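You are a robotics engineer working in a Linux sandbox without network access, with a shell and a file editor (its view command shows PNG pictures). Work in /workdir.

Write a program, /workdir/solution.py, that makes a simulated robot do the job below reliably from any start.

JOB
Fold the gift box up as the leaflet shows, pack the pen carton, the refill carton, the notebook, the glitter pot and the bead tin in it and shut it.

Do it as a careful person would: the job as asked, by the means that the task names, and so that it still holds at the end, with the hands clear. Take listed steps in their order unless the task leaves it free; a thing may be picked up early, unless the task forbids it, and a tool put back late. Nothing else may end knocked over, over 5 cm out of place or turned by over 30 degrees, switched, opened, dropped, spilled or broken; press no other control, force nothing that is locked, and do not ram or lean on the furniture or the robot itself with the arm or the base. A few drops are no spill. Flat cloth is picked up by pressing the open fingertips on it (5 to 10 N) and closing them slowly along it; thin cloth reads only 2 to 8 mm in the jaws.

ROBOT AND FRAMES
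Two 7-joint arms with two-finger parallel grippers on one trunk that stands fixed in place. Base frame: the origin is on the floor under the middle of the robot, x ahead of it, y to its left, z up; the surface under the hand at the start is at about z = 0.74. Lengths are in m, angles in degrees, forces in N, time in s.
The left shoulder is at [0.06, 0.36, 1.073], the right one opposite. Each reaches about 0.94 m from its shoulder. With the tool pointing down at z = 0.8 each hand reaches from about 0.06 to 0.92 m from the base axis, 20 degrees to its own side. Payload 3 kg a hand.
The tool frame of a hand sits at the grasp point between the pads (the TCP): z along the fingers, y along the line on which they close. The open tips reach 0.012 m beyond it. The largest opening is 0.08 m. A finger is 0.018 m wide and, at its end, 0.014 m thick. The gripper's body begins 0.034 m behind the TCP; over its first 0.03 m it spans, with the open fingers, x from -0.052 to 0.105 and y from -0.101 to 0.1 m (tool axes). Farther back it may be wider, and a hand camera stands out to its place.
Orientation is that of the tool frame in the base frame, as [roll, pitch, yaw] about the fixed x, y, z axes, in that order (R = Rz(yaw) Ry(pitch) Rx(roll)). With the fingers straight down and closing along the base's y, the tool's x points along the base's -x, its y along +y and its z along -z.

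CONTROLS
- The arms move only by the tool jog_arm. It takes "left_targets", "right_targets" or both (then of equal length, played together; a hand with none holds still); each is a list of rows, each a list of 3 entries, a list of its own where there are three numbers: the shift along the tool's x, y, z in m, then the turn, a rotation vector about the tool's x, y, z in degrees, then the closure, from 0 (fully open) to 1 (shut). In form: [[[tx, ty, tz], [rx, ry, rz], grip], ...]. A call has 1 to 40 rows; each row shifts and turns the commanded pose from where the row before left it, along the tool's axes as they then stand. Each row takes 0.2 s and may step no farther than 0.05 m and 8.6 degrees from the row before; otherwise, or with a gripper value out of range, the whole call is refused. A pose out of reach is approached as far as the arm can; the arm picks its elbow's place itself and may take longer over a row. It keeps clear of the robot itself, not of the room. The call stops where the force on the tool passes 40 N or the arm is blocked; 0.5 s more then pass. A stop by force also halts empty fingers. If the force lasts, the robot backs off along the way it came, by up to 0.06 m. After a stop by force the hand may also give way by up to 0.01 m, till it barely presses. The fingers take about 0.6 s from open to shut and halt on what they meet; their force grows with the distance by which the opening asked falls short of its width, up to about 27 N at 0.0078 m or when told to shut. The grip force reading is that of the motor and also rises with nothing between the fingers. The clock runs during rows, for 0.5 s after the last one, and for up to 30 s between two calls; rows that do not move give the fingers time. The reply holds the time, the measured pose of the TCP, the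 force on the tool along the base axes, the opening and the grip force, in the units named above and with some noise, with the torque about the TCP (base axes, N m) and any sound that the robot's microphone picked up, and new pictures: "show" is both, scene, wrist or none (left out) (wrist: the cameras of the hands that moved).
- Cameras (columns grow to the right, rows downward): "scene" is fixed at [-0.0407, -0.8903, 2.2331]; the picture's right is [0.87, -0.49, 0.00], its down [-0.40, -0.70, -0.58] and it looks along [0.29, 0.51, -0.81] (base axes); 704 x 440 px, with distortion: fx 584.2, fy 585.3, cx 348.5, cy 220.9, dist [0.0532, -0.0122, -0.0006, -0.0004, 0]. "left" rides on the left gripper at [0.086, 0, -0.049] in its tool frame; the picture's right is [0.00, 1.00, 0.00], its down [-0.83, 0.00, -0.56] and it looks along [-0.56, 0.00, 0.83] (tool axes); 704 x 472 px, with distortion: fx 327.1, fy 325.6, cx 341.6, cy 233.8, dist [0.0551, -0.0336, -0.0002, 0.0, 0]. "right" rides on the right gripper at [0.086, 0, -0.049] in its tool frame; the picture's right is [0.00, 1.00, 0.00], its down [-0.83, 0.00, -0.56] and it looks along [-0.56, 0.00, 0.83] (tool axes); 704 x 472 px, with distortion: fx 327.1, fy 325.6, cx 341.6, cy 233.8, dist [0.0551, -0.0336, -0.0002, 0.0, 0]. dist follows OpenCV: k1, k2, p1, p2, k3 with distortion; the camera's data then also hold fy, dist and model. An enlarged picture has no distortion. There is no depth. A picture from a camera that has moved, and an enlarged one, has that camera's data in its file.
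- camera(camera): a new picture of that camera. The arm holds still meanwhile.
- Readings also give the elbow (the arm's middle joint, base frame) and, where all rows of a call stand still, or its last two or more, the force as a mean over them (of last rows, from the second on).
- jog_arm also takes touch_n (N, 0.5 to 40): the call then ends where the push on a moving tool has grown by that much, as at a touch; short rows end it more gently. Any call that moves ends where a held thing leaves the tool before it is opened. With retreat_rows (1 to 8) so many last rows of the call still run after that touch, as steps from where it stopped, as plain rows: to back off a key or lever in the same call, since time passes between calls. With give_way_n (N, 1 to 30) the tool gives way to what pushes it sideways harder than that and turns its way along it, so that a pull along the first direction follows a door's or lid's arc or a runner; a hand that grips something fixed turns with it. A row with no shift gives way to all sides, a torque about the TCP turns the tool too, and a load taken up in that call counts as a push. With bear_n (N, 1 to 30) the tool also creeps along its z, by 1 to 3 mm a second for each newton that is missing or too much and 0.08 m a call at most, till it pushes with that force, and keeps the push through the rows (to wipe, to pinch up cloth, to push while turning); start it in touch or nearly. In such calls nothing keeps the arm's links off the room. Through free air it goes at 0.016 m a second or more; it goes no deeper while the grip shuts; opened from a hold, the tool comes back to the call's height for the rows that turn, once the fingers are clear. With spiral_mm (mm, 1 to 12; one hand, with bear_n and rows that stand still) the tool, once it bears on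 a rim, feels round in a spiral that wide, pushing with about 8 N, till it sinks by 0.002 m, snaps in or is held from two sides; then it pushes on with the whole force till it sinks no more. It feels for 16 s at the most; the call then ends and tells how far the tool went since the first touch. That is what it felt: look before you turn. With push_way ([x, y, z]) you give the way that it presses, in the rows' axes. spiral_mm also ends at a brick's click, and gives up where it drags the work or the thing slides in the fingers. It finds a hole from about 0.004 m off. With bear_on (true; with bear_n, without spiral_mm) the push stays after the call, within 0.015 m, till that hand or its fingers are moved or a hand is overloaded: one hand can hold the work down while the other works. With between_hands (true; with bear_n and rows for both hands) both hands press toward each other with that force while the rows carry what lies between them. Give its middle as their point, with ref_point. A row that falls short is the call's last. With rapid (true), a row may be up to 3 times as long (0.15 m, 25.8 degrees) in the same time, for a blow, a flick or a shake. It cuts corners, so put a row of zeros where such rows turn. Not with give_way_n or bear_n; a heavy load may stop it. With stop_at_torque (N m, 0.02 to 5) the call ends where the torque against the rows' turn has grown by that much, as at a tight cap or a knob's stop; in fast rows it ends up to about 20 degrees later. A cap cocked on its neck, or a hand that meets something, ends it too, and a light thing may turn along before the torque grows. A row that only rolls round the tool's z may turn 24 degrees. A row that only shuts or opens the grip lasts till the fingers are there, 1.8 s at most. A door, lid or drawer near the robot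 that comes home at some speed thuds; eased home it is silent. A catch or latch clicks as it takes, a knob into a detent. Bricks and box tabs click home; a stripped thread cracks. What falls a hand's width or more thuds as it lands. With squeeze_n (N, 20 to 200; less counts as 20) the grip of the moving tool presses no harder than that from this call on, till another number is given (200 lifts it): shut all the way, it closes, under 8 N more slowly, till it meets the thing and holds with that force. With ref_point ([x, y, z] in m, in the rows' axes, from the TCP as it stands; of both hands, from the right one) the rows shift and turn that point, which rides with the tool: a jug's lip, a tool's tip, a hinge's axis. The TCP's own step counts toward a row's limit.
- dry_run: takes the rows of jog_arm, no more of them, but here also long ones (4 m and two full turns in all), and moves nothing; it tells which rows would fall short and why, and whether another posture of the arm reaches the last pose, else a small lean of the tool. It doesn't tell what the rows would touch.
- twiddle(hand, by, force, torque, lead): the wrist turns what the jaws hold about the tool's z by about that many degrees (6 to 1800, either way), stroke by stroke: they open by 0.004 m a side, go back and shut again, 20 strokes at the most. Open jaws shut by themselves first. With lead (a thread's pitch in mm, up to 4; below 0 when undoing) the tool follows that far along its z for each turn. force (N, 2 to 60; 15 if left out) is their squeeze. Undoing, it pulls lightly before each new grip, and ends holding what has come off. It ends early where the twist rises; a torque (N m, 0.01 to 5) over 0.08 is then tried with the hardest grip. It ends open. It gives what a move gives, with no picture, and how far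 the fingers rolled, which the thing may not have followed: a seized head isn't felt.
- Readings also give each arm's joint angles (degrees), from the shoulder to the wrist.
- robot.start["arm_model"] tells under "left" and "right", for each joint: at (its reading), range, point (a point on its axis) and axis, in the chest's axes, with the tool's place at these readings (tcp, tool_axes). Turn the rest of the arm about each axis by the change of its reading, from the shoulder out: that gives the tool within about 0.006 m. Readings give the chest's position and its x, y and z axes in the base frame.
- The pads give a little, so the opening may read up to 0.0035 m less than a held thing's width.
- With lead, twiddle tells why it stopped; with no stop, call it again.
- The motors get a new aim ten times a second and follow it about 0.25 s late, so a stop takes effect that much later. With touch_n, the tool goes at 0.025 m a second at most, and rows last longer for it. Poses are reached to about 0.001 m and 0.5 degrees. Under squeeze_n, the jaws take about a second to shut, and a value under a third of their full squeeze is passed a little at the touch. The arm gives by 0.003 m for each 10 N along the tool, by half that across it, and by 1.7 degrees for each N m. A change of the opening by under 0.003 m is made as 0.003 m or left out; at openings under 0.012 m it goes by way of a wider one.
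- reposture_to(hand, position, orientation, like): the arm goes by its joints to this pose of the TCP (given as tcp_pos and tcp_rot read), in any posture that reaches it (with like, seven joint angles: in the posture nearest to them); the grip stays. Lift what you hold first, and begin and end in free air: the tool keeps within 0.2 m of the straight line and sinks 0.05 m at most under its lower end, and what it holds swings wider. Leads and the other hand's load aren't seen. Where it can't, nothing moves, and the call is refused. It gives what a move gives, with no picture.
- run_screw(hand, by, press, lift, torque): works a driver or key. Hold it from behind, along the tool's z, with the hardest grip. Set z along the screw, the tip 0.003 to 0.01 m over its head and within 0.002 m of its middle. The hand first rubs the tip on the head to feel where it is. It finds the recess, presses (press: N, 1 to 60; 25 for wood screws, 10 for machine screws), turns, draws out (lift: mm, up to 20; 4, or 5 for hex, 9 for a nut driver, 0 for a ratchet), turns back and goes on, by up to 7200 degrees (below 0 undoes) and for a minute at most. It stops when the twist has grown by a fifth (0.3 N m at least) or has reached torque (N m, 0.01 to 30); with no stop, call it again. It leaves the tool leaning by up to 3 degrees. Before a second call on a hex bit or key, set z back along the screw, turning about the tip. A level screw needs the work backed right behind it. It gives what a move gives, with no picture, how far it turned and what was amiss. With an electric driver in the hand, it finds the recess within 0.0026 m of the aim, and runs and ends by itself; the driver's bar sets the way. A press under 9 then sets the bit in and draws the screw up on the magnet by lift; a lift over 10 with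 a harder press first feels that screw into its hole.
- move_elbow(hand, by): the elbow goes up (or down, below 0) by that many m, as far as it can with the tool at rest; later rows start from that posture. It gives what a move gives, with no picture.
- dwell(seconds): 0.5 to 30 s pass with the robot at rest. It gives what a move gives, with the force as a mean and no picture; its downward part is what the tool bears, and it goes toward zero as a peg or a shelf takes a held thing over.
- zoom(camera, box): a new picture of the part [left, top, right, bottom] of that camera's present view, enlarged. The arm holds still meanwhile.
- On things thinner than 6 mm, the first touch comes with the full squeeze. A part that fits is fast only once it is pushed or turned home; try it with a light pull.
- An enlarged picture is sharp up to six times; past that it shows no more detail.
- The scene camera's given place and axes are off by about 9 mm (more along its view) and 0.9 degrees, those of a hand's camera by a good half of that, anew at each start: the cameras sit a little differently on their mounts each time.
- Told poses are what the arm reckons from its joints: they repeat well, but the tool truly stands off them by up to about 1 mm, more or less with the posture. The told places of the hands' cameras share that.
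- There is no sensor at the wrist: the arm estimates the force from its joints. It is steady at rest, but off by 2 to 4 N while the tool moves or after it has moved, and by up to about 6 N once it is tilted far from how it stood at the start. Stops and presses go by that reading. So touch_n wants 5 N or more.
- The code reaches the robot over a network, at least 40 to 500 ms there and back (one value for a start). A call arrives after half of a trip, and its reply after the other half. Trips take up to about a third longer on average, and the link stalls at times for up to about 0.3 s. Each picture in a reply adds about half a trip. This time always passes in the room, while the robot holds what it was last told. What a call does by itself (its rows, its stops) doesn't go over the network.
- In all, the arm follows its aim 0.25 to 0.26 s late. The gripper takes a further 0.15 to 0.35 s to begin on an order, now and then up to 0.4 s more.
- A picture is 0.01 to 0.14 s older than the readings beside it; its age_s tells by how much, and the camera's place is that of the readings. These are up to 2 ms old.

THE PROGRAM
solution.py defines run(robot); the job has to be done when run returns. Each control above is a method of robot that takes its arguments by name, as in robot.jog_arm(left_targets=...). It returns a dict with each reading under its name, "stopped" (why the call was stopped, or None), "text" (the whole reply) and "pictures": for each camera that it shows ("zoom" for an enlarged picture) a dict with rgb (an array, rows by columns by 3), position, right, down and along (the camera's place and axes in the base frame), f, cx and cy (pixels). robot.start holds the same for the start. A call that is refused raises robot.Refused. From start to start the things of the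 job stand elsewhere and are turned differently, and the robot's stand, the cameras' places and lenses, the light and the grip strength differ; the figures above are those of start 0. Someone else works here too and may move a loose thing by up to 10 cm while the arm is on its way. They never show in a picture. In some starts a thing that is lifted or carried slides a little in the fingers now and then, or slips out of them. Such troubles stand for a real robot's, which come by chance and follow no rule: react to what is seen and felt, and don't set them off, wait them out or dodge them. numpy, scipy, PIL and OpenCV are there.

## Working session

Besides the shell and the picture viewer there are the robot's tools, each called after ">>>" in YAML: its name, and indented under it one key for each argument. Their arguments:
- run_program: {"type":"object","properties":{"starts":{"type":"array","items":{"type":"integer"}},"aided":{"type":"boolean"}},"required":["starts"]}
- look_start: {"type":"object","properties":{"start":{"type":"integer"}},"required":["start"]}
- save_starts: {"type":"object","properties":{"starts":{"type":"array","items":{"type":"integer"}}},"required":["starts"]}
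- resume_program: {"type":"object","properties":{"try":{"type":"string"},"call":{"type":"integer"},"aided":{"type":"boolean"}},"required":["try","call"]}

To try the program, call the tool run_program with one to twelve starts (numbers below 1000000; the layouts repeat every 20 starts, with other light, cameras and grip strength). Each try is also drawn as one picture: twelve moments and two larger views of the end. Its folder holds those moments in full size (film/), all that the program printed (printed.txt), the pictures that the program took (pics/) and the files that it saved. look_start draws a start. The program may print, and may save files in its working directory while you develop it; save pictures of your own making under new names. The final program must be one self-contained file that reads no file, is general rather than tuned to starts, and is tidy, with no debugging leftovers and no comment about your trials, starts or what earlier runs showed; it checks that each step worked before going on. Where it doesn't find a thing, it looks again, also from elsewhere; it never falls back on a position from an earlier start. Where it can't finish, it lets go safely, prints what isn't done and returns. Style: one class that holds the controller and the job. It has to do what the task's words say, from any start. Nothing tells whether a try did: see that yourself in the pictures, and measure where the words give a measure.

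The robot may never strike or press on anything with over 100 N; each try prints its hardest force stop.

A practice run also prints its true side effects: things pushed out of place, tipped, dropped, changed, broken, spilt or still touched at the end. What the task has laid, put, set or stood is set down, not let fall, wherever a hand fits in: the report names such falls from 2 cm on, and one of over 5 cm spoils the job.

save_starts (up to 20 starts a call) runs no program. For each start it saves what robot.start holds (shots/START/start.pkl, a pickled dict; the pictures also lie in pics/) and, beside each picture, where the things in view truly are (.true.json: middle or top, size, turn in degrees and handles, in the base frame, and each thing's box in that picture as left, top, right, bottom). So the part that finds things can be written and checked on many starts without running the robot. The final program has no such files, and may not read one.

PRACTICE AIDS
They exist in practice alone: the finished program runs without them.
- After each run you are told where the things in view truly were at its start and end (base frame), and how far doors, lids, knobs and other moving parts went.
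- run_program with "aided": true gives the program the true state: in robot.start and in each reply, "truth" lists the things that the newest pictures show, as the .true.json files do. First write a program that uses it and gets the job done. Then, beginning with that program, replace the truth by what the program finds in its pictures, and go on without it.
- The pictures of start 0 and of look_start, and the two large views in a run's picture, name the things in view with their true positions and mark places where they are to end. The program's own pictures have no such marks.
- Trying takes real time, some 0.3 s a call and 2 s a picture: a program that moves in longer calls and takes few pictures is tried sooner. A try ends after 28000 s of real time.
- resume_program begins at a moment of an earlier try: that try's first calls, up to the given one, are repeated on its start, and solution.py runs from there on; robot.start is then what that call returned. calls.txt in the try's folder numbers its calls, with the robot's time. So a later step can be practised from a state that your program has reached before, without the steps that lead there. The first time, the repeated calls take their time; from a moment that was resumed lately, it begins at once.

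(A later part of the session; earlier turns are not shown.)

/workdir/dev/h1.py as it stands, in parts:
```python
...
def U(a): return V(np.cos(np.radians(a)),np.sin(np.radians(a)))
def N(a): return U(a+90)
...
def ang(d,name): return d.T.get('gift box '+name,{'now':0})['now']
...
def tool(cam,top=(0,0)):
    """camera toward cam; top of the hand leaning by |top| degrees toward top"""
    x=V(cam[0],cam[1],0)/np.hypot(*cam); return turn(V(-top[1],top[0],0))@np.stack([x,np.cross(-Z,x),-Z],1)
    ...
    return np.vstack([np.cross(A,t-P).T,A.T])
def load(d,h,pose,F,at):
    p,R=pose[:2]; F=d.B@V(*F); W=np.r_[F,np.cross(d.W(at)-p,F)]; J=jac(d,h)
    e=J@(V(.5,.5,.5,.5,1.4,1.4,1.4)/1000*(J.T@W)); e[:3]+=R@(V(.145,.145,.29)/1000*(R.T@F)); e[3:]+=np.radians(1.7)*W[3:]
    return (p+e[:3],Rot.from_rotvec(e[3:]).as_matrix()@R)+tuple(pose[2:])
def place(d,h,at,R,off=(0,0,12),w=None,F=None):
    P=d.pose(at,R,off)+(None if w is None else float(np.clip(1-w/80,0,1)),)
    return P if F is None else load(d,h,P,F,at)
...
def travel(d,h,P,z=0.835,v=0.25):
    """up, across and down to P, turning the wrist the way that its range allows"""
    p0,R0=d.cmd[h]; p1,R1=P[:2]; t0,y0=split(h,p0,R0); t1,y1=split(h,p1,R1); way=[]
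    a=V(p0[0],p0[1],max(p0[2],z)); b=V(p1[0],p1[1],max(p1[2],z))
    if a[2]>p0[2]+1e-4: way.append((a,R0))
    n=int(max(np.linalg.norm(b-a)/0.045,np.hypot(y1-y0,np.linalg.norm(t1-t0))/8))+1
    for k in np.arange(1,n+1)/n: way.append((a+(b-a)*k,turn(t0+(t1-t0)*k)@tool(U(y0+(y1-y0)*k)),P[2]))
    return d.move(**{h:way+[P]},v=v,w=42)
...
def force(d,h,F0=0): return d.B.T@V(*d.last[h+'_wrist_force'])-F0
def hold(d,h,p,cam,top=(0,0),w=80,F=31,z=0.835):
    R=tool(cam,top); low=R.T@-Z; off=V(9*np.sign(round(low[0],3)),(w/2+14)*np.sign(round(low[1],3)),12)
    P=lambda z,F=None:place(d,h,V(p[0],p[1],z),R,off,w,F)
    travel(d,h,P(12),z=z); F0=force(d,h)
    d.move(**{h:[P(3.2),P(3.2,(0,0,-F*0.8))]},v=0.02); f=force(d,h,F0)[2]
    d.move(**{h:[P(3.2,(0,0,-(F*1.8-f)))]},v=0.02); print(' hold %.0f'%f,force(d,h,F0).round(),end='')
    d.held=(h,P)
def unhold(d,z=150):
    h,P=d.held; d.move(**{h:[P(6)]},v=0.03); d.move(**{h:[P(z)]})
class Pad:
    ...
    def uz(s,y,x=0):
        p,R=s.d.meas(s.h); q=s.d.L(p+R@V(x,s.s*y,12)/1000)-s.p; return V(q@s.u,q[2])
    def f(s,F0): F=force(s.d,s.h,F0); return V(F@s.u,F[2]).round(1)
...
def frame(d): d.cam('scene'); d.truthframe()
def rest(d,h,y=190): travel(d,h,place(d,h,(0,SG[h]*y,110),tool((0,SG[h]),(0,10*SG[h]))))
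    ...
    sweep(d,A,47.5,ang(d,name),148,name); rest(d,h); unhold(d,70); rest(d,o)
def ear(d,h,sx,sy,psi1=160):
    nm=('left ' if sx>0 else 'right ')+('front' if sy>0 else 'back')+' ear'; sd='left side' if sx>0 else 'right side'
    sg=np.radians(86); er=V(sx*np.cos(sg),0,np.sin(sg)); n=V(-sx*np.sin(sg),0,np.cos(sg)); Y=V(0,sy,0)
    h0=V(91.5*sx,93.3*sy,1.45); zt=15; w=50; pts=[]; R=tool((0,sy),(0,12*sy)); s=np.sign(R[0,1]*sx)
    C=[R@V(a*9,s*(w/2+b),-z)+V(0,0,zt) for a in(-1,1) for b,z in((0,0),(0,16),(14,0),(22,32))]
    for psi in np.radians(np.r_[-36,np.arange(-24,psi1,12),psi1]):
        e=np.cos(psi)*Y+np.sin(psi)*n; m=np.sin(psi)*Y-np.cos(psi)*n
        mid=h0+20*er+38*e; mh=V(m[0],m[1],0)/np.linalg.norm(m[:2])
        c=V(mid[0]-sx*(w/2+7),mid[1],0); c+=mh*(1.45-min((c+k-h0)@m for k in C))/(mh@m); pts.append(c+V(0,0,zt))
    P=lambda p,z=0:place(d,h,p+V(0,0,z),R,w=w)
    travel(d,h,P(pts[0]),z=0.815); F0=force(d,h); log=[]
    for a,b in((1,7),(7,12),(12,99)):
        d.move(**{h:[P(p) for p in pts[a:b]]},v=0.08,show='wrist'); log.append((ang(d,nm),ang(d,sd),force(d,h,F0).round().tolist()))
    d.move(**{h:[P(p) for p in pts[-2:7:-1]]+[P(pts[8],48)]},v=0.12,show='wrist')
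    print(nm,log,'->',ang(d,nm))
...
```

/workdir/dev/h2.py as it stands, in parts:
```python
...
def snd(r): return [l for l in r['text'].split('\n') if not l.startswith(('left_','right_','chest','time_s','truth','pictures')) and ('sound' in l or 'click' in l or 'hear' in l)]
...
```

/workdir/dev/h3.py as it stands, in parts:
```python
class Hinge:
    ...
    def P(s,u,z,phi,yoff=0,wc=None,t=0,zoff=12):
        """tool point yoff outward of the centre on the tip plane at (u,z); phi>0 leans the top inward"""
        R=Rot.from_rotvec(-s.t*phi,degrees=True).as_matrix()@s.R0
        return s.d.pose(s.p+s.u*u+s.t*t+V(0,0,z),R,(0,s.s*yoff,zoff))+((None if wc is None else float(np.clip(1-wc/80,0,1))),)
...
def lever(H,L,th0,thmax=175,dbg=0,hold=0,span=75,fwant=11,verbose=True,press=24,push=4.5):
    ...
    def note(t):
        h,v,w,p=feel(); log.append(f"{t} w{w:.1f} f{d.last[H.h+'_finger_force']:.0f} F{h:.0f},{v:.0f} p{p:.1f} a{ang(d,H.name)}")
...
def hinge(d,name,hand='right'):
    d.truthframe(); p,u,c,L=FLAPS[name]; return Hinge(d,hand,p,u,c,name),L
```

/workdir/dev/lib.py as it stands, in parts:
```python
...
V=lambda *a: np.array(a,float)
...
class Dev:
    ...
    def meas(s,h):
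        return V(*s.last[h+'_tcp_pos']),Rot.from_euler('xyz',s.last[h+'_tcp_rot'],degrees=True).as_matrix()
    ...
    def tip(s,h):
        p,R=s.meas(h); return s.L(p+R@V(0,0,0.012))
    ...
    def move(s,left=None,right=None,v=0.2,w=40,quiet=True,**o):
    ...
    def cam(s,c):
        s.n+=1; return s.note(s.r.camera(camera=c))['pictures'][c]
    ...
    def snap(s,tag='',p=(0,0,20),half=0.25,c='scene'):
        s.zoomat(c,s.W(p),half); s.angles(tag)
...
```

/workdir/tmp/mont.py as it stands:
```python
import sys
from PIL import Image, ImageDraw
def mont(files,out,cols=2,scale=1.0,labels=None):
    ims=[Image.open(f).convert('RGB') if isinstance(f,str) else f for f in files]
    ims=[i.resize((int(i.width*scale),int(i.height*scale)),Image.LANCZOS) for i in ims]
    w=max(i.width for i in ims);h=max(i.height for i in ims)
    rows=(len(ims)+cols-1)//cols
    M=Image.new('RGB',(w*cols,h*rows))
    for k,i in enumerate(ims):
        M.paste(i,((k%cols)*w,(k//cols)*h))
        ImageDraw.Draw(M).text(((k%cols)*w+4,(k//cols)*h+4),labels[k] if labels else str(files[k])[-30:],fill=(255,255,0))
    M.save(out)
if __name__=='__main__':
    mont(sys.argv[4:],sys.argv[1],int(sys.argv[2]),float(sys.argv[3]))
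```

>>> resume_program:
  try: "064_start8"
  call: 155
  aided: true

```text
start 8: the program crashed; ended at 282 s after 8 calls; force stops 0; side effects: gift box is still touched; gift box left side is still touched; picture: runs/065_start8/film.png
truly, at the start (base frame, m): gift box middle [0.529, -0.111, 0.741], turned 164.0 degrees; pen carton middle [0.477, 0.421, 0.768], turned -24.0 degrees; gift box inside top [0.529, -0.113, 0.743], turned 164.0 degrees; refill carton middle [0.446, 0.372, 0.766], turned -22.0 degrees; notebook middle [0.376, 0.3, 0.766], turned -18.0 degrees; glitter pot middle [0.472, 0.288, 0.767], turned -22.0 degrees; bead tin middle [0.443, 0.219, 0.767], turned -22.0 degrees; order board middle [0.437, 0.324, 0.749], turned -22.0 degrees; gift box front wall middle [0.563, 0.005, 0.741], turned to -0.0 degrees (shut 90.0, open 0.0); gift box wall top middle [0.571, 0.031, 0.741], turned to -0.0 degrees (shut 90.0, open 0.0); gift box inner wall middle [0.579, 0.057, 0.741], turned to 0.0 degrees (shut 90.0, open 0.0); gift box left front ear middle [0.675, -0.026, 0.741], turned to -0.0 degrees (shut 90.0, open 0.0); gift box right front ear middle [0.453, 0.039, 0.741], turned to -0.0 degrees (shut 90.0, open 0.0); gift box leaflet middle [0.829, -0.057, 0.873], turned -102.0 degrees; gift box left side middle [0.64, -0.144, 0.741], turned to 0.0 degrees (shut 90.0, open 0.0); gift box right side middle [0.418, -0.078, 0.741], turned to 0.0 degrees (shut 90.0, open 0.0)
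truly, at the end (base frame, m): gift box middle [0.522, -0.113, 0.741], turned 162.0 degrees; gift box inside top [0.521, -0.115, 0.743], turned 162.0 degrees; gift box inner wall middle [0.55, -0.028, 0.767], turned to 98.0 degrees (shut 90.0, open 0.0); gift box front wall middle [0.552, -0.021, 0.766], turned to 89.5 degrees (shut 90.0, open 0.0); gift box right lid wing middle [0.347, -0.308, 0.742], turned to 0.0 degrees (shut 90.0, open 0.0); gift box wall top middle [0.551, -0.024, 0.79], turned to 81.0 degrees (shut 90.0, open 0.0); gift box right front ear middle [0.491, -0.005, 0.766], turned to 89.6 degrees (shut 90.0, open 0.0); gift box right side middle [0.435, -0.085, 0.766], turned to 89.9 degrees (shut 90.0, open 0.0); gift box left side middle [0.609, -0.141, 0.766], turned to 88.9 degrees (shut 90.0, open 0.0); gift box lid middle [0.449, -0.338, 0.741], turned to -0.0 degrees (shut 90.0, open 0.0); gift box right back ear middle [0.43, -0.186, 0.765], turned to 79.5 degrees (shut 90.0, open 0.0); gift box left back ear middle [0.554, -0.227, 0.766], turned to 78.8 degrees (shut 90.0, open 0.0); gift box back wall middle [0.485, -0.228, 0.741], turned to 0.0 degrees (shut 90.0, open 0.0); gift box lid flap middle [0.415, -0.443, 0.742], turned to 0.0 degrees (shut 90.0, open 0.0); gift box left lid wing middle [0.549, -0.373, 0.742], turned to 0.0 degrees (shut 90.0, open 0.0); gift box leaflet middle [0.829, -0.057, 0.873], turned -102.0 degrees
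truly, parts that move: gift box front wall turns from 90 (shut) to 0 (open) degrees: -0 at the start, -0 to 89.9 on the way, 89.5 at the end; gift box wall top turns from 90 (shut) to 0 (open) degrees: -0 at the start, -0 to 81.5 on the way, 81 at the end; gift box inner wall turns from 90 (shut) to 0 (open) degrees: 0 at the start, 0 to 109.1 on the way, 98 at the end; gift box left front ear turns from 90 (shut) to 0 (open) degrees: -0 at the start, -0 to -0 on the way, -0 at the end; gift box right front ear turns from 90 (shut) to 0 (open) degrees: -0 at the start, -0 to 89.6 on the way, 89.6 at the end; gift box left side turns from 90 (shut) to 0 (open) degrees: 0 at the start, 0 to 88.9 on the way, 88.9 at the end; gift box right side turns from 90 (shut) to 0 (open) degrees: 0 at the start, 0 to 90 on the way, 89.9 at the end; gift box back wall turns from 90 (shut) to 0 (open) degrees: 0.5 at the start, 0 to 0.5 on the way, 0 at the end
 hold 21 [-1.  0. 26.]
Traceback (most recent call last):
  File "solution.py", line 94, in run
    try: main(robot)
         ~~~~^^^^^^^
  File "solution.py", line 364, in main
    lever(H,L,max(a,0),hold=3)
    ~~~~~^^^^^^^^^^^^^^^^^^^^^
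  File "solution.py", line 314, in lever
    mv([st(ub,ph0,wo,wo,0,50),st(ub,ph0,wo,wo,0,6)])
        ~~^^^^^^^^^^^^^^^^^^^
  File "solution.py", line 307, in st
    B=foot(ub,phi)+V(0,up)+fix[:2]; return loaded(H,B+w/2*U(phi),phi+fix[2],wc,(-Hh,-V_),B-(13*U(phi) if phi>5.7 else 0),M)
                                           ~~~~~~^^^^^^^^^^^^^^^^^^^^^^^^^^^^^^^^^^^^^^^^^^^^^^^^^^^^^^^^^^^^^^^^^^^^^^^^^^
  File "solution.py", line 271, in loaded
    return load(H.d,H.h,H.P(*tip,phi,0,wc,t=t),H.u*F[0]+Z*F[1],H.p+H.u*at[0]+Z*at[1]+H.t*t,-H.t*M)
TypeError: load() takes 5 positional arguments but 6 were given
```

```bash
cd /workdir; sed -i 's/^def load(d,h,pose,F,at):/def load(d,h,pose,F,at,M=(0,0,0)):/; s/W=np.r_\[F,np.cross(d.W(at)-p,F)\]; J/W=np.r_[F,np.cross(d.W(at)-p,F)+d.B@V(*M)]; J/' dev/h1.py
cat dev/h1.py dev/h2.py dev/h3.py - <<'EOF' | sh dev/mk.sh
def main(robot):
    d=Dev(robot,(0.524,-0.111,-18.2))
    d.move(right=[place(d,'right',(0,-74,70),tool((0,-1)))],v=0.05); rest(d,'right',240); frame(d)
    hold(d,'left',(0,30),(0,1),F=25); print()
    for name in('right lid wing','left lid wing','lid flap'):
        for k in range(5):
            frame(d); a=ang(d,name)
            if a>85: break
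            H,L=hinge(d,name); travel(d,'right',H.P(0,70,0,0,80))
            lever(H,L,max(a,0),hold=3)
    unhold(d,70); rest(d,'left'); d.snap('end',(0,-120,20),0.35)
EOF
```

```text
(no output)
```

>>> resume_program:
  try: "064_start8"
  call: 155
  aided: true

```text
start 8: the program ran to its end; ended at 547 s after 129 calls; force stops 5, the hardest at 40 N; side effects: none; picture: runs/066_start8/film.png
truly, at the start (base frame, m): gift box middle [0.529, -0.111, 0.741], turned 164.0 degrees; pen carton middle [0.477, 0.421, 0.768], turned -24.0 degrees; gift box inside top [0.529, -0.113, 0.743], turned 164.0 degrees; refill carton middle [0.446, 0.372, 0.766], turned -22.0 degrees; notebook middle [0.376, 0.3, 0.766], turned -18.0 degrees; glitter pot middle [0.472, 0.288, 0.767], turned -22.0 degrees; bead tin middle [0.443, 0.219, 0.767], turned -22.0 degrees; order board middle [0.437, 0.324, 0.749], turned -22.0 degrees; gift box front wall middle [0.563, 0.005, 0.741], turned to -0.0 degrees (shut 90.0, open 0.0); gift box wall top middle [0.571, 0.031, 0.741], turned to -0.0 degrees (shut 90.0, open 0.0); gift box inner wall middle [0.579, 0.057, 0.741], turned to 0.0 degrees (shut 90.0, open 0.0); gift box left front ear middle [0.675, -0.026, 0.741], turned to -0.0 degrees (shut 90.0, open 0.0); gift box right front ear middle [0.453, 0.039, 0.741], turned to -0.0 degrees (shut 90.0, open 0.0); gift box leaflet middle [0.829, -0.057, 0.873], turned -102.0 degrees; gift box left side middle [0.64, -0.144, 0.741], turned to 0.0 degrees (shut 90.0, open 0.0); gift box right side middle [0.418, -0.078, 0.741], turned to 0.0 degrees (shut 90.0, open 0.0)
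truly, at the end (base frame, m): gift box middle [0.541, -0.106, 0.741], turned 164.0 degrees; pen carton middle [0.477, 0.421, 0.768], turned -24.0 degrees; gift box inside top [0.541, -0.108, 0.743], turned 164.0 degrees; refill carton middle [0.446, 0.372, 0.766], turned -22.0 degrees; notebook middle [0.376, 0.3, 0.766], turned -18.0 degrees; glitter pot middle [0.472, 0.288, 0.767], turned -22.0 degrees; bead tin middle [0.443, 0.219, 0.767], turned -22.0 degrees; gift box lid flap middle [0.449, -0.418, 0.761], turned to 96.8 degrees (shut 90.0, open 0.0); gift box wall top middle [0.568, -0.017, 0.79], turned to 81.1 degrees (shut 90.0, open 0.0); gift box lid middle [0.474, -0.333, 0.741], turned to -0.0 degrees (shut 90.0, open 0.0); gift box front wall middle [0.568, -0.014, 0.766], turned to 89.5 degrees (shut 90.0, open 0.0); gift box inner wall middle [0.566, -0.02, 0.767], turned to 98.0 degrees (shut 90.0, open 0.0); gift box left lid wing middle [0.555, -0.36, 0.76], turned to 95.7 degrees (shut 90.0, open 0.0); gift box right lid wing middle [0.393, -0.312, 0.76], turned to 101.8 degrees (shut 90.0, open 0.0); gift box right front ear middle [0.508, 0.001, 0.766], turned to 89.6 degrees (shut 90.0, open 0.0); gift box left side middle [0.629, -0.133, 0.766], turned to 88.8 degrees (shut 90.0, open 0.0)
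truly, parts that move: gift box front wall turns from 90 (shut) to 0 (open) degrees: -0 at the start, -0 to 89.5 on the way, 89.5 at the end; gift box wall top turns from 90 (shut) to 0 (open) degrees: -0 at the start, -0 to 81.1 on the way, 81.1 at the end; gift box inner wall turns from 90 (shut) to 0 (open) degrees: 0 at the start, 0 to 98 on the way, 98 at the end; gift box left front ear turns from 90 (shut) to 0 (open) degrees: -0 at the start, -0 to -0 on the way, -0 at the end; gift box right front ear turns from 90 (shut) to 0 (open) degrees: -0 at the start, -0 to 89.6 on the way, 89.6 at the end; gift box left side turns from 90 (shut) to 0 (open) degrees: 0 at the start, 0 to 88.9 on the way, 88.8 at the end; gift box right side turns from 90 (shut) to 0 (open) degrees: 0 at the start, 0 to 89.9 on the way, 89.6 at the end; gift box back wall turns from 90 (shut) to 0 (open) degrees: 0.3 at the start, -0.1 to 0.3 on the way, 0 at the end
 hold 20 [ 3. -0. 24.]
  call 9 stopped in row 3 (right hand):  at 40 N 
  call 18 stopped in row 2 (right hand):  at 40 N 
right lid wing 0.0 -> 0.5 [2. 1.] step w73.5 f11 F6,23 p-1.4 a0.5 | [70 w58.0] w54.5 f0 F7,25 p30.6 a0.3 | [-46  25  42 149 -13  43 -62] | held w54.6 f0 F6,25 p30.6 a0.3
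right lid wing 0.5 -> 9.0 [ 2. -0.] step w72.7 f11 F2,21 p-1.2 a0.6 | [70 w57.0] w52.5 f0 F2,19 p31.6 a9.0 | [-110  -41  120  144   54   65 -111] | held w52.6 f0 F2,19 p31.6 a9.0
  call 47 stopped in row 3 (right hand):  at 40 N 
right lid wing 9.0 -> 79.8 [11.  4.] step w75.7 f11 F5,20 p-0.8 a9.7 | [164 w9.9] w9.9 f13 F9,22 p26.0 a137.8 | [-113  -41  123  143   56   59 -113] | held w9.8 f12 F9,22 p26.0 a137.8
right lid wing 79.8 -> 102.1 [5. 0.] press w54.5 f0 F1,16 p11.3 a79.7 | [170 w3.8] w1.5 f0 F4,15 p24.8 a172.0 | [-118  -43  125  138   54   58 -114] | held w1.5 f0 F4,15 p24.8 a172.0
  call 68 stopped in row 1 (right hand):  at 40 N 
left lid wing 0.7 -> 25.2 [-4.  1.] step w74.1 f11 F5,24 p-1.2 a0.8 | [71 w58.2] w50.0 f0 F7,20 p31.3 a25.2 | [-116  -48  130  133  136   17 -177] | held w50.0 f0 F7,20 p31.3 a25.2
left lid wing 25.2 -> 95.7 [-2.  0.] press w73.6 f0 F3,14 p0.0 a25.1 | [170 w3.6] w8.8 f14 F7,20 p25.2 a162.3 | [-115  -46  133  136  127   16 -166] | held w8.7 f14 F7,20 p25.2 a162.3
lid flap 1.0 -> 23.1 [1. 2.] step w74.9 f12 F8,24 p-1.3 a0.9 | [70 w59.4] w54.0 f0 F5,17 p31.2 a23.1 | [-96 -64 118 144  56  39 -11] | held w54.0 f0 F5,17 p31.2 a23.1
  call 113 stopped in row 3 (right hand):  at 40 N 
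lid flap 23.1 -> 96.8 [1. 4.] press w74.1 f0 F3,13 p0.1 a23.3 | [166 w7.1] w7.1 f13 F4,18 p25.5 a164.7 | [-100  -58  121  143   56   35  -11] | held w7.1 f12 F4,18 p25.5 a164.8
end n 121 box [0. 0. 1.] 0.0 tilt 0 {'lid flap': 96.8, 'wall top': 81.1, 'front wall': 89.5, 'inner wall': 98.0, 'right lid wing': 101.8, 'right front ear': 89.6, 'left side': 88.8, 'right side': 89.6}
```

```bash
cd /workdir; cat > dev/h4.py <<'EOF'
LN=('back wall','lid','lid flap','right lid wing','left lid wing','right back ear')
def ln(d): return [ang(d,n) if 'gift box '+n in d.fresh else None for n in LN]
def repost(d,h,P,like=None):
    like=like or ([-14,10,0,120,0,55,-13] if h=='left' else [10,10,0,120,0,55,13])
    r=d.note(d.r.reposture_to(hand=h,position=P[0].tolist(),orientation=Rot.from_matrix(P[1]).as_euler('xyz',degrees=True).tolist(),like=like)); d.n+=1; d.cmd[h]=d.meas(h)
    print('repost',np.round(r[h+'_joint angles']))
def lidpt(tb,tl,r=183.1,n=0): return V(0,1.45)+48*U(tb)+r*U(tb+tl)+n*N(tb+tl)
EOF
cat dev/h1.py dev/h2.py dev/h4.py - <<'EOF' | sh dev/mk.sh
def main(robot):
    d=Dev(robot,(0.541,-0.106,-16)); h='right'; frame(d)
    A=Pad(d,h,(0,-96.5),(0,-1),(-1,0))
    repost(d,h,A((231,150),y=0,w=30))
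    hold(d,'left',(0,50),(0,1),F=25); print(); frame(d); A=Pad(d,h,(0,-96.5),(0,-1),(-1,0))
    F0=force(d,h)
    def mv(way,tag,**o):
        r=d.move(**{h:way},show='both',**o)
        print(' |',tag,d.n,ln(d),A.uz(0).round(1),A.f(F0),d.last[h+'_width'],snd(r),d.T['gift box']['tilt'])
        if r['stopped']: raise Quit
    def G(tb,tl,w,up=0): return A(lidpt(tb,tl)+(22+up)*U(tb+tl+97),w=w,y=0,lean=-(tb+tl+7)*0.85)
    mv([G(0,0,30,40),G(0,0,30)],'at',v=0.1); mv([G(0,0,0)]*4,'pinch')
    mv([G(t,t/3,0) for t in range(3,31,3)],'lift',v=0.1); d.note(d.r.dwell(seconds=3)); d.n+=1
    mv([G(t,t/4,0) for t in(24,18,15)]+[G(15,3,40)]*3+[G(15,3,40,40)],'free',v=0.1)
    tb,tl=ang(d,'back wall'),ang(d,'lid'); E=lidpt(tb,tl)
    mv([A(E+V(15,50)),A(E+V(8,-12))],'behind',v=0.1)
    def S(tb,tl,F=2): return A(lidpt(tb,tl)+V(1.45,-12),(-F,0))
    mv([S(t,tl+(t-tb)/3) for t in np.arange(tb,41,4)],'40',v=0.1)
    mv([S(t,12+(t-40)/6) for t in np.arange(44,71,4)],'70',v=0.1)
    mv([S(t,18) for t in np.arange(74,87,4)],'86',v=0.1)
EOF
```

```text
(no output)
```

>>> resume_program:
  try: "066_start8"
  call: 284
  aided: true

```text
start 8: the program ran to its end; ended at 580 s after 15 calls; force stops 5, the hardest at 40 N; side effects: gift box is still touched; picture: runs/067_start8/film.png
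truly, at the start (base frame, m): gift box middle [0.529, -0.111, 0.741], turned 164.0 degrees; pen carton middle [0.477, 0.421, 0.768], turned -24.0 degrees; gift box inside top [0.529, -0.113, 0.743], turned 164.0 degrees; refill carton middle [0.446, 0.372, 0.766], turned -22.0 degrees; notebook middle [0.376, 0.3, 0.766], turned -18.0 degrees; glitter pot middle [0.472, 0.288, 0.767], turned -22.0 degrees; bead tin middle [0.443, 0.219, 0.767], turned -22.0 degrees; order board middle [0.437, 0.324, 0.749], turned -22.0 degrees; gift box front wall middle [0.563, 0.005, 0.741], turned to -0.0 degrees (shut 90.0, open 0.0); gift box wall top middle [0.571, 0.031, 0.741], turned to -0.0 degrees (shut 90.0, open 0.0); gift box inner wall middle [0.579, 0.057, 0.741], turned to 0.0 degrees (shut 90.0, open 0.0); gift box left front ear middle [0.675, -0.026, 0.741], turned to -0.0 degrees (shut 90.0, open 0.0); gift box right front ear middle [0.453, 0.039, 0.741], turned to -0.0 degrees (shut 90.0, open 0.0); gift box leaflet middle [0.829, -0.057, 0.873], turned -102.0 degrees; gift box left side middle [0.64, -0.144, 0.741], turned to 0.0 degrees (shut 90.0, open 0.0); gift box right side middle [0.418, -0.078, 0.741], turned to 0.0 degrees (shut 90.0, open 0.0)
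truly, at the end (base frame, m): gift box middle [0.541, -0.106, 0.741], turned 164.0 degrees; pen carton middle [0.477, 0.421, 0.768], turned -24.0 degrees; gift box inside top [0.54, -0.108, 0.743], turned 164.0 degrees; refill carton middle [0.446, 0.372, 0.766], turned -22.0 degrees; notebook middle [0.376, 0.3, 0.766], turned -18.0 degrees; glitter pot middle [0.472, 0.288, 0.767], turned -22.0 degrees; bead tin middle [0.443, 0.219, 0.767], turned -22.0 degrees; gift box inner wall middle [0.566, -0.02, 0.767], turned to 98.0 degrees (shut 90.0, open 0.0); gift box front wall middle [0.568, -0.013, 0.766], turned to 89.5 degrees (shut 90.0, open 0.0); gift box wall top middle [0.567, -0.016, 0.79], turned to 81.1 degrees (shut 90.0, open 0.0); gift box right front ear middle [0.507, 0.001, 0.766], turned to 89.6 degrees (shut 90.0, open 0.0); gift box right side middle [0.453, -0.08, 0.766], turned to 89.0 degrees (shut 90.0, open 0.0); gift box left side middle [0.629, -0.132, 0.766], turned to 88.7 degrees (shut 90.0, open 0.0); gift box right back ear middle [0.451, -0.182, 0.766], turned to 79.5 degrees (shut 90.0, open 0.0); gift box left back ear middle [0.576, -0.219, 0.766], turned to 78.8 degrees (shut 90.0, open 0.0); gift box back wall middle [0.507, -0.222, 0.742], turned to 2.4 degrees (shut 90.0, open 0.0)
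truly, parts that move: gift box front wall turns from 90 (shut) to 0 (open) degrees: -0 at the start, -0 to 89.5 on the way, 89.5 at the end; gift box wall top turns from 90 (shut) to 0 (open) degrees: -0 at the start, -0 to 81.1 on the way, 81.1 at the end; gift box inner wall turns from 90 (shut) to 0 (open) degrees: 0 at the start, 0 to 98 on the way, 98 at the end; gift box left front ear turns from 90 (shut) to 0 (open) degrees: -0 at the start, -0 to -0 on the way, -0 at the end; gift box right front ear turns from 90 (shut) to 0 (open) degrees: -0 at the start, -0 to 89.6 on the way, 89.6 at the end; gift box left side turns from 90 (shut) to 0 (open) degrees: 0 at the start, 0 to 88.9 on the way, 88.7 at the end; gift box right side turns from 90 (shut) to 0 (open) degrees: 0 at the start, 0 to 89.9 on the way, 89 at the end; gift box back wall turns from 90 (shut) to 0 (open) degrees: 0.3 at the start, -0.1 to 2.4 on the way, 2.4 at the end
repost [-13.  -8.   5. 157.   1.  30.   6.]
 hold 19 [ 1.  1. 25.]
 | at 7 [None, -0.0, 96.8, 101.8, 95.7, 79.1] [228.7  23.6] [-1.  -0.5] 0.03 [] 0
 | pinch 8 [None, -0.0, 96.4, 101.8, 95.7, 79.1] [228.9  24. ] [-0.1  0.1] 0.0027 [] 0
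 | lift 9 [None, 22.6, 88.1, 101.8, 95.7, 79.5] [166.5 157.6] [0.9 0.9] 0.0025 [] 0
 | free 11 [None, 5.6, 92.2, 101.8, 95.7, None] [194.3 127.5] [0.1 0.1] 0.0395 [] 0
 | behind 12 [None, 2.2, 92.3, 101.8, 95.7, 79.5] [198.4   7.8] [-0.9  0.1] 0.0797 [] 0
 | 40 13 [None, 42.3, 92.4, 101.8, None, None] [ 92.5 177.4] [0.4 0.1] 0.0797 [] 0
 | 70 14 [2.4, None, None, None, None, 79.5] [ -4.1 216.6] [0.6 0.2] 0.0795 [] 0
['right hand out of reach, approached as far as the arm can: row 1 (row 1: the arm would meet the other arm; short by 0.012 m and 0.0 degrees)', "right joints allow a turn about the tool's z of: [80.0, -240.0]", 'stops so far: 5, the hardest at 40 N'] call 15 right off by 0.075 q [9.1, -2.1, 10.9, 137.5, 0.9, 44.8, 35.5]
```

View /workdir/runs/067_start8/film.png

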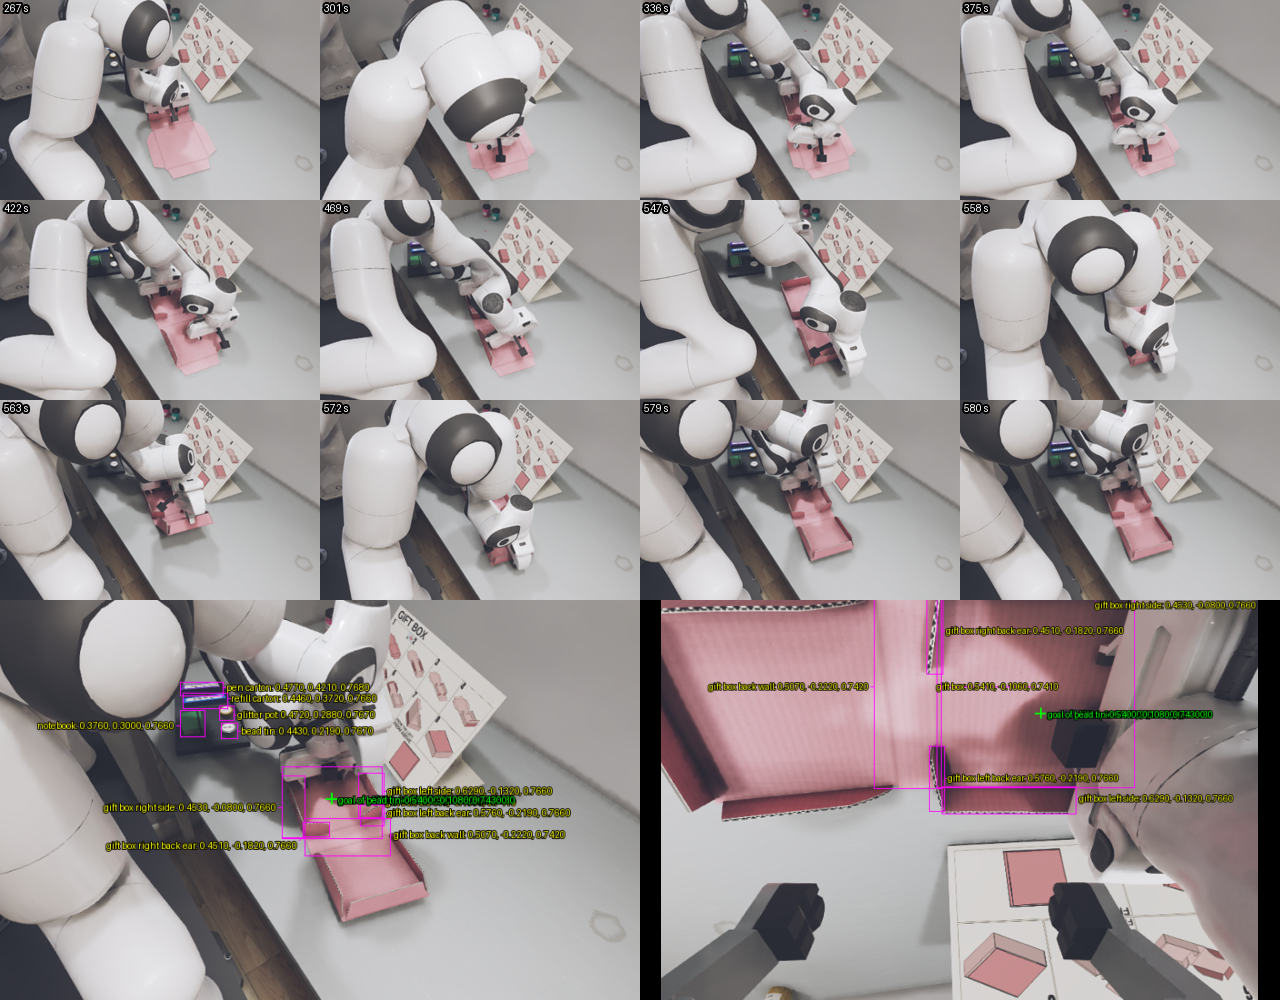

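```bash
cd /workdir; ls runs/*/pics/*zoom.png | head -5; ls pics | head; ls tmp
```

```text
runs/002_start2/pics/001_zoom.png
runs/002_start2/pics/002_zoom.png
runs/002_start2/pics/003_zoom.png
runs/002_start2/pics/004_zoom.png
runs/002_start2/pics/005_zoom.png
fit.py
fit2.py
fit3.py
k1.py
lay.py
m.png
mont.py
r.py
run.py
t.py
```

```bash
cd /workdir; python - <<'EOF'
s=open('dev/h1.py').read()
s=s.replace("def ear(d,h,sx,sy,psi1=160):","def ear(d,h,sx,sy,psi1=160,skip=0,dwell=4):")
s=s.replace("travel(d,h,P(pts[0]),z=0.815); F0=force(d,h); log=[]\n    for a,b in((1,7),(7,12),(12,99)):","travel(d,h,P(pts[skip]),z=0.815); F0=force(d,h); log=[]\n    for a,b in((skip+1,12),(12,99)):")
s=s.replace("    d.move(**{h:[P(p) for p in pts[-2:7:-1]]","    if dwell: d.note(d.r.dwell(seconds=dwell)); d.n+=1\n    d.move(**{h:[P(p) for p in pts[-2:7:-1]]")
open('dev/h1.py','w').write(s)
EOF
cat dev/h1.py dev/h2.py dev/h4.py - <<'EOF' | sh dev/mk.sh
def main(robot):
    d=Dev(robot,(0.541,-0.106,-16)); h='right'; frame(d)
    repost(d,h,place(d,h,(0,-200,150),tool((0,-1))))
    hold(d,'left',(0,60),(0,1),F=25); print(); frame(d)
    for sx in(-1,1): ear(d,h,sx,-1,skip=7)
    frame(d); A=Pad(d,h,(0,-96.5),(0,-1),(-1,0))
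    F0=force(d,h)
    def mv(way,tag,**o):
        r=d.move(**{h:way},show='both',**o)
        print(' |',tag,d.n,ln(d),A.uz(0).round(1),A.f(F0),d.last[h+'_width'],snd(r),d.T['gift box']['tilt'])
        if r['stopped']: raise Quit
    def G(tb,tl,w,up=0): return A(lidpt(tb,tl)+(22+up)*U(tb+tl+97),w=w,y=0,lean=-(tb+tl+7)*0.85)
    travel(d,h,G(0,0,30,40))
    mv([G(0,0,30)],'at',v=0.1); mv([G(0,0,0)]*4,'pinch')
    mv([G(t,min(t/2,12),0) for t in range(3,40,3)],'lift',v=0.1); d.note(d.r.dwell(seconds=3)); d.n+=1
    mv([G(t,t/4,0) for t in(30,24,18)]+[G(18,4,40)]*3+[G(18,4,40,40)],'free',v=0.1); d.snap('',(0,-150,50),0.3)
EOF
```

```text
(no output)
```

>>> resume_program:
  try: "066_start8"
  call: 284
  aided: true

```text
start 8: the program ran to its end; ended at 602 s after 25 calls; force stops 0; side effects: gift box is still touched; picture: runs/068_start8/film.png
truly, at the start (base frame, m): gift box middle [0.529, -0.111, 0.741], turned 164.0 degrees; pen carton middle [0.477, 0.421, 0.768], turned -24.0 degrees; gift box inside top [0.529, -0.113, 0.743], turned 164.0 degrees; refill carton middle [0.446, 0.372, 0.766], turned -22.0 degrees; notebook middle [0.376, 0.3, 0.766], turned -18.0 degrees; glitter pot middle [0.472, 0.288, 0.767], turned -22.0 degrees; bead tin middle [0.443, 0.219, 0.767], turned -22.0 degrees; order board middle [0.437, 0.324, 0.749], turned -22.0 degrees; gift box front wall middle [0.563, 0.005, 0.741], turned to -0.0 degrees (shut 90.0, open 0.0); gift box wall top middle [0.571, 0.031, 0.741], turned to -0.0 degrees (shut 90.0, open 0.0); gift box inner wall middle [0.579, 0.057, 0.741], turned to 0.0 degrees (shut 90.0, open 0.0); gift box left front ear middle [0.675, -0.026, 0.741], turned to -0.0 degrees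 (shut 90.0, open 0.0); gift box right front ear middle [0.453, 0.039, 0.741], turned to -0.0 degrees (shut 90.0, open 0.0); gift box leaflet middle [0.829, -0.057, 0.873], turned -102.0 degrees; gift box left side middle [0.64, -0.144, 0.741], turned to 0.0 degrees (shut 90.0, open 0.0); gift box right side middle [0.418, -0.078, 0.741], turned to 0.0 degrees (shut 90.0, open 0.0)
truly, at the end (base frame, m): gift box middle [0.541, -0.106, 0.741], turned 164.0 degrees; gift box inside top [0.54, -0.108, 0.743], turned 164.0 degrees; refill carton middle [0.446, 0.372, 0.766], turned -22.0 degrees; notebook middle [0.376, 0.3, 0.766], turned -18.0 degrees; glitter pot middle [0.472, 0.288, 0.767], turned -22.0 degrees; bead tin middle [0.443, 0.219, 0.767], turned -22.0 degrees; gift box inner wall middle [0.566, -0.02, 0.767], turned to 98.0 degrees (shut 90.0, open 0.0); gift box front wall middle [0.568, -0.013, 0.766], turned to 89.5 degrees (shut 90.0, open 0.0); gift box wall top middle [0.567, -0.017, 0.79], turned to 81.1 degrees (shut 90.0, open 0.0); gift box lid flap middle [0.452, -0.41, 0.811], turned to 91.6 degrees (shut 90.0, open 0.0); gift box right side middle [0.453, -0.08, 0.766], turned to 89.5 degrees (shut 90.0, open 0.0); gift box left side middle [0.629, -0.132, 0.766], turned to 88.7 degrees (shut 90.0, open 0.0); gift box lid middle [0.475, -0.33, 0.77], turned to 6.8 degrees (shut 90.0, open 0.0); gift box left lid wing middle [0.557, -0.353, 0.789], turned to 95.6 degrees (shut 90.0, open 0.0); gift box right lid wing middle [0.396, -0.305, 0.789], turned to 101.8 degrees (shut 90.0, open 0.0); gift box right back ear middle [0.453, -0.175, 0.766], turned to 96.3 degrees (shut 90.0, open 0.0)
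truly, parts that move: gift box front wall turns from 90 (shut) to 0 (open) degrees: -0 at the start, -0 to 89.5 on the way, 89.5 at the end; gift box wall top turns from 90 (shut) to 0 (open) degrees: -0 at the start, -0 to 81.1 on the way, 81.1 at the end; gift box inner wall turns from 90 (shut) to 0 (open) degrees: 0 at the start, 0 to 98 on the way, 98 at the end; gift box left front ear turns from 90 (shut) to 0 (open) degrees: -0 at the start, -0 to 89.6 on the way, 89.6 at the end; gift box right front ear turns from 90 (shut) to 0 (open) degrees: -0 at the start, -0 to 89.6 on the way, 89.6 at the end; gift box left side turns from 90 (shut) to 0 (open) degrees: 0 at the start, 0 to 88.8 on the way, 88.7 at the end; gift box right side turns from 90 (shut) to 0 (open) degrees: 0 at the start, 0 to 89.6 on the way, 89.5 at the end; gift box lid flap turns from 90 (shut) to 0 (open) degrees: 96.8 at the start, 86.2 to 96.8 on the way, 91.6 at the end
repost [ 68.  -4. -61. 150.  -7.  32. -60.]
 hold 19 [ 4. -2. 24.]
right back ear [(95.2, 89.6, [1.0, -1.0, -1.0]), (164.9, 89.6, [1.0, 0.0, 1.0])] -> 96.4
left back ear [(99.1, 88.8, [0.0, -1.0, -0.0]), (165.9, 88.8, [-0.0, 0.0, 0.0])] -> 97.2
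 | at 19 [0.0, -0.0, 96.8, 101.8, 95.6, 96.3] [228.5  23.5] [-1.5  2.3] 0.0297 [] 0
 | pinch 20 [0.0, -0.0, 96.6, 101.8, 95.6, 96.3] [228.8  24. ] [-0.7  2.7] 0.0025 [] 0
 | lift 21 [None, 23.8, 86.3, 101.8, 95.6, None] [134.5 186.3] [0.8 3.2] 0.0025 [] 0
 | free 23 [None, 6.8, 91.6, 101.8, 95.6, 96.3] [184.9 139.8] [-0.8  2.7] 0.0395 [] 0
 n 25 box [0. 0. 1.] 0.0 tilt 0 {'inner wall': 98.0, 'front wall': 89.5, 'wall top': 81.1, 'lid flap': 91.6, 'right side': 89.5, 'left side': 88.7, 'lid': 6.8, 'left lid wing': 95.6, 'right lid wing': 101.8, 'right back ear': 96.3}
```

```bash
cd /workdir; python tmp/mont.py tmp/m.png 3 0.9 runs/002_start2/pics/00[1-6]_zoom.png
```

```text
(no output)
```

View /workdir/tmp/m.png

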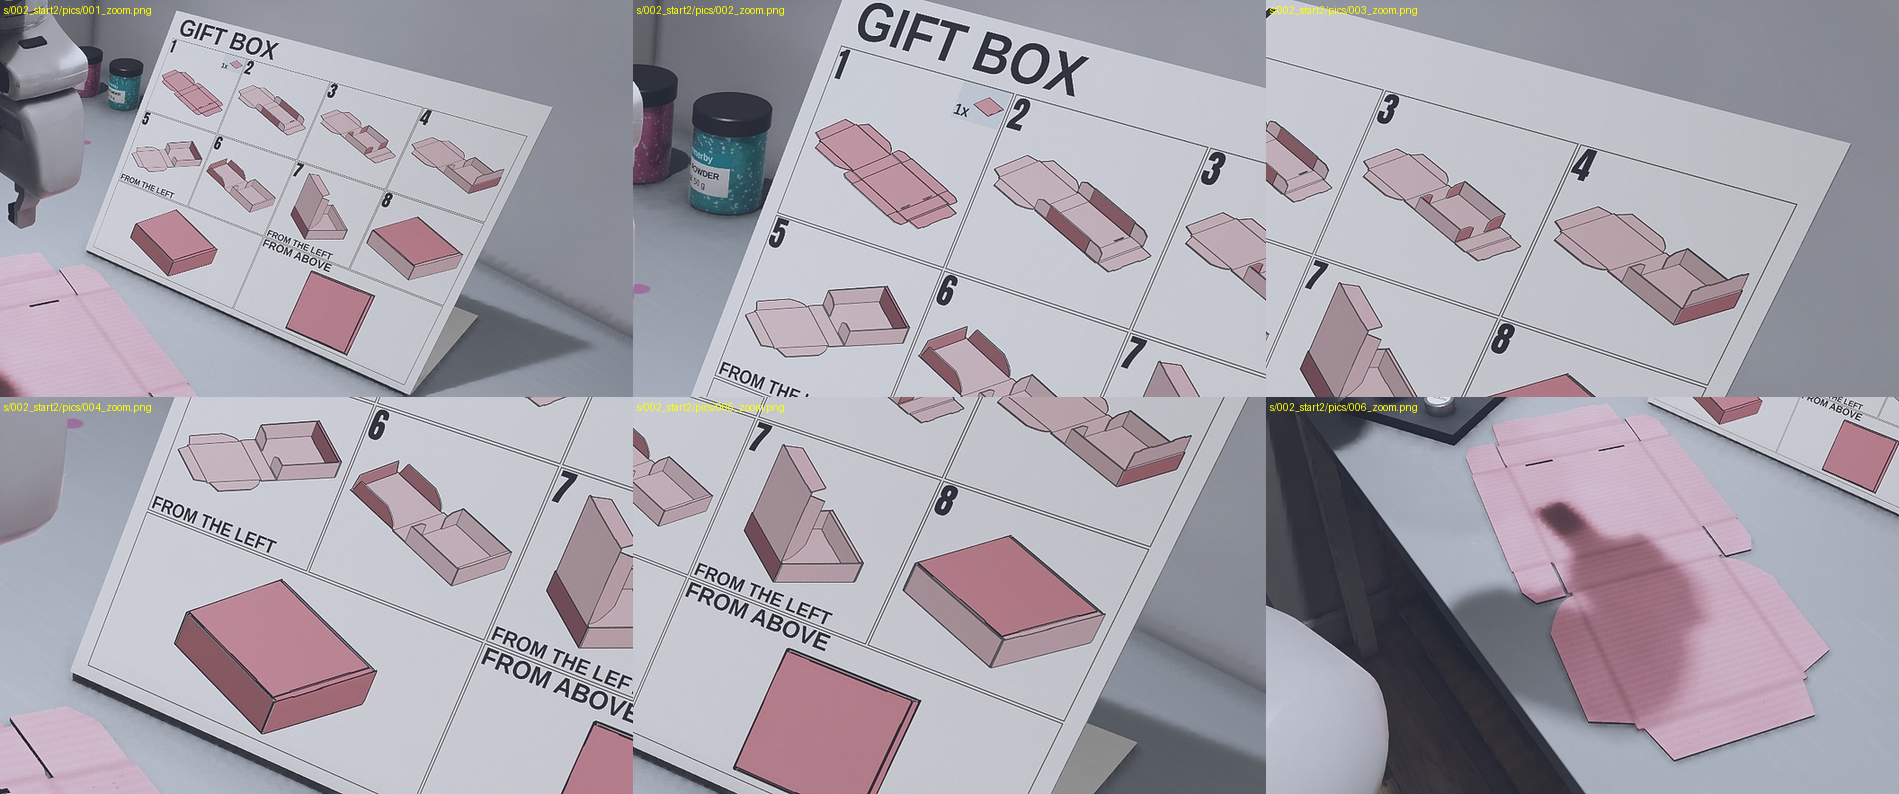

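```bash
cd /workdir; cat >> dev/h4.py <<'EOF'
def lidpush(d,tb,tl,p,r=165,F=0,w=60,up=0):
    """right hand, leaning back by p, with the fingers' sides on the lid's end or their tips on its face"""
    th=tb+tl; R=tool((0,-1),(0,-p)); q=lidpt(tb,tl,r,-1.45-up); off=V(-9,0,12)
    if th+p<90: q=lidpt(tb,tl,184,-1); off=V(-9,0,12-(183-r))
    if th+p>180: off=V(9,0,12)
    n=N(th)
    return place(d,'right',V(0,-96.5-q[0],q[1]),R,off,w,F*V(0,-n[0],n[1]))
EOF
cat dev/h1.py dev/h2.py dev/h4.py - <<'EOF' | sh dev/mk.sh
def main(robot):
    d=Dev(robot,(0.541,-0.106,-16)); h='right'; d.cmd['left']=d.meas('left'); F0=force(d,h)
    def mv(way,tag,**o):
        r=d.move(**{h:way},show='both',**o)
        print(' |',tag,d.n,ln(d),d.tip(h).round(1),force(d,h,F0).round(1),snd(r),d.T['gift box']['tilt'],d.L(d.T['gift box']['centre']).round(),d.L(d.T['gift box lid']['centre']).round())
        if r['stopped']: raise Quit
    P=lidpush(d,8,7,10); travel(d,h,(P[0]+d.B@V(0,-0.015,0),)+P[1:],z=0.9); F0=force(d,h)
    lean=lambda t:np.interp(t,[8,50,90],[10,35,40])
    mv([lidpush(d,t,np.interp(t,[8,25,90],[7,17,20]),lean(t),F=1) for t in np.arange(8,41,4)],'40',v=0.1)
    mv([lidpush(d,t,np.interp(t,[8,25,90],[7,17,20]),lean(t),F=1) for t in np.arange(44,61,4)],'60',v=0.1)
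    mv([lidpush(d,t,np.interp(t,[8,25,90],[7,17,20]),lean(t),F=1) for t in np.arange(64,85,4)],'84',v=0.1)
    d.note(d.r.dwell(seconds=4)); d.n+=1
    mv([lidpush(d,t,np.interp(t,[45,85],[5,20]),lean(t),F=0) for t in np.arange(80,36,-6)],'back',v=0.1)
    d.move(left=[place(d,'left',(0,55,70),tool((0,1)))],v=0.05); travel(d,'left',place(d,'left',(0,200,150),tool((0,1),(0,25)))); d.cam('left'); print(ln(d))
EOF
```

```text
(no output)
```

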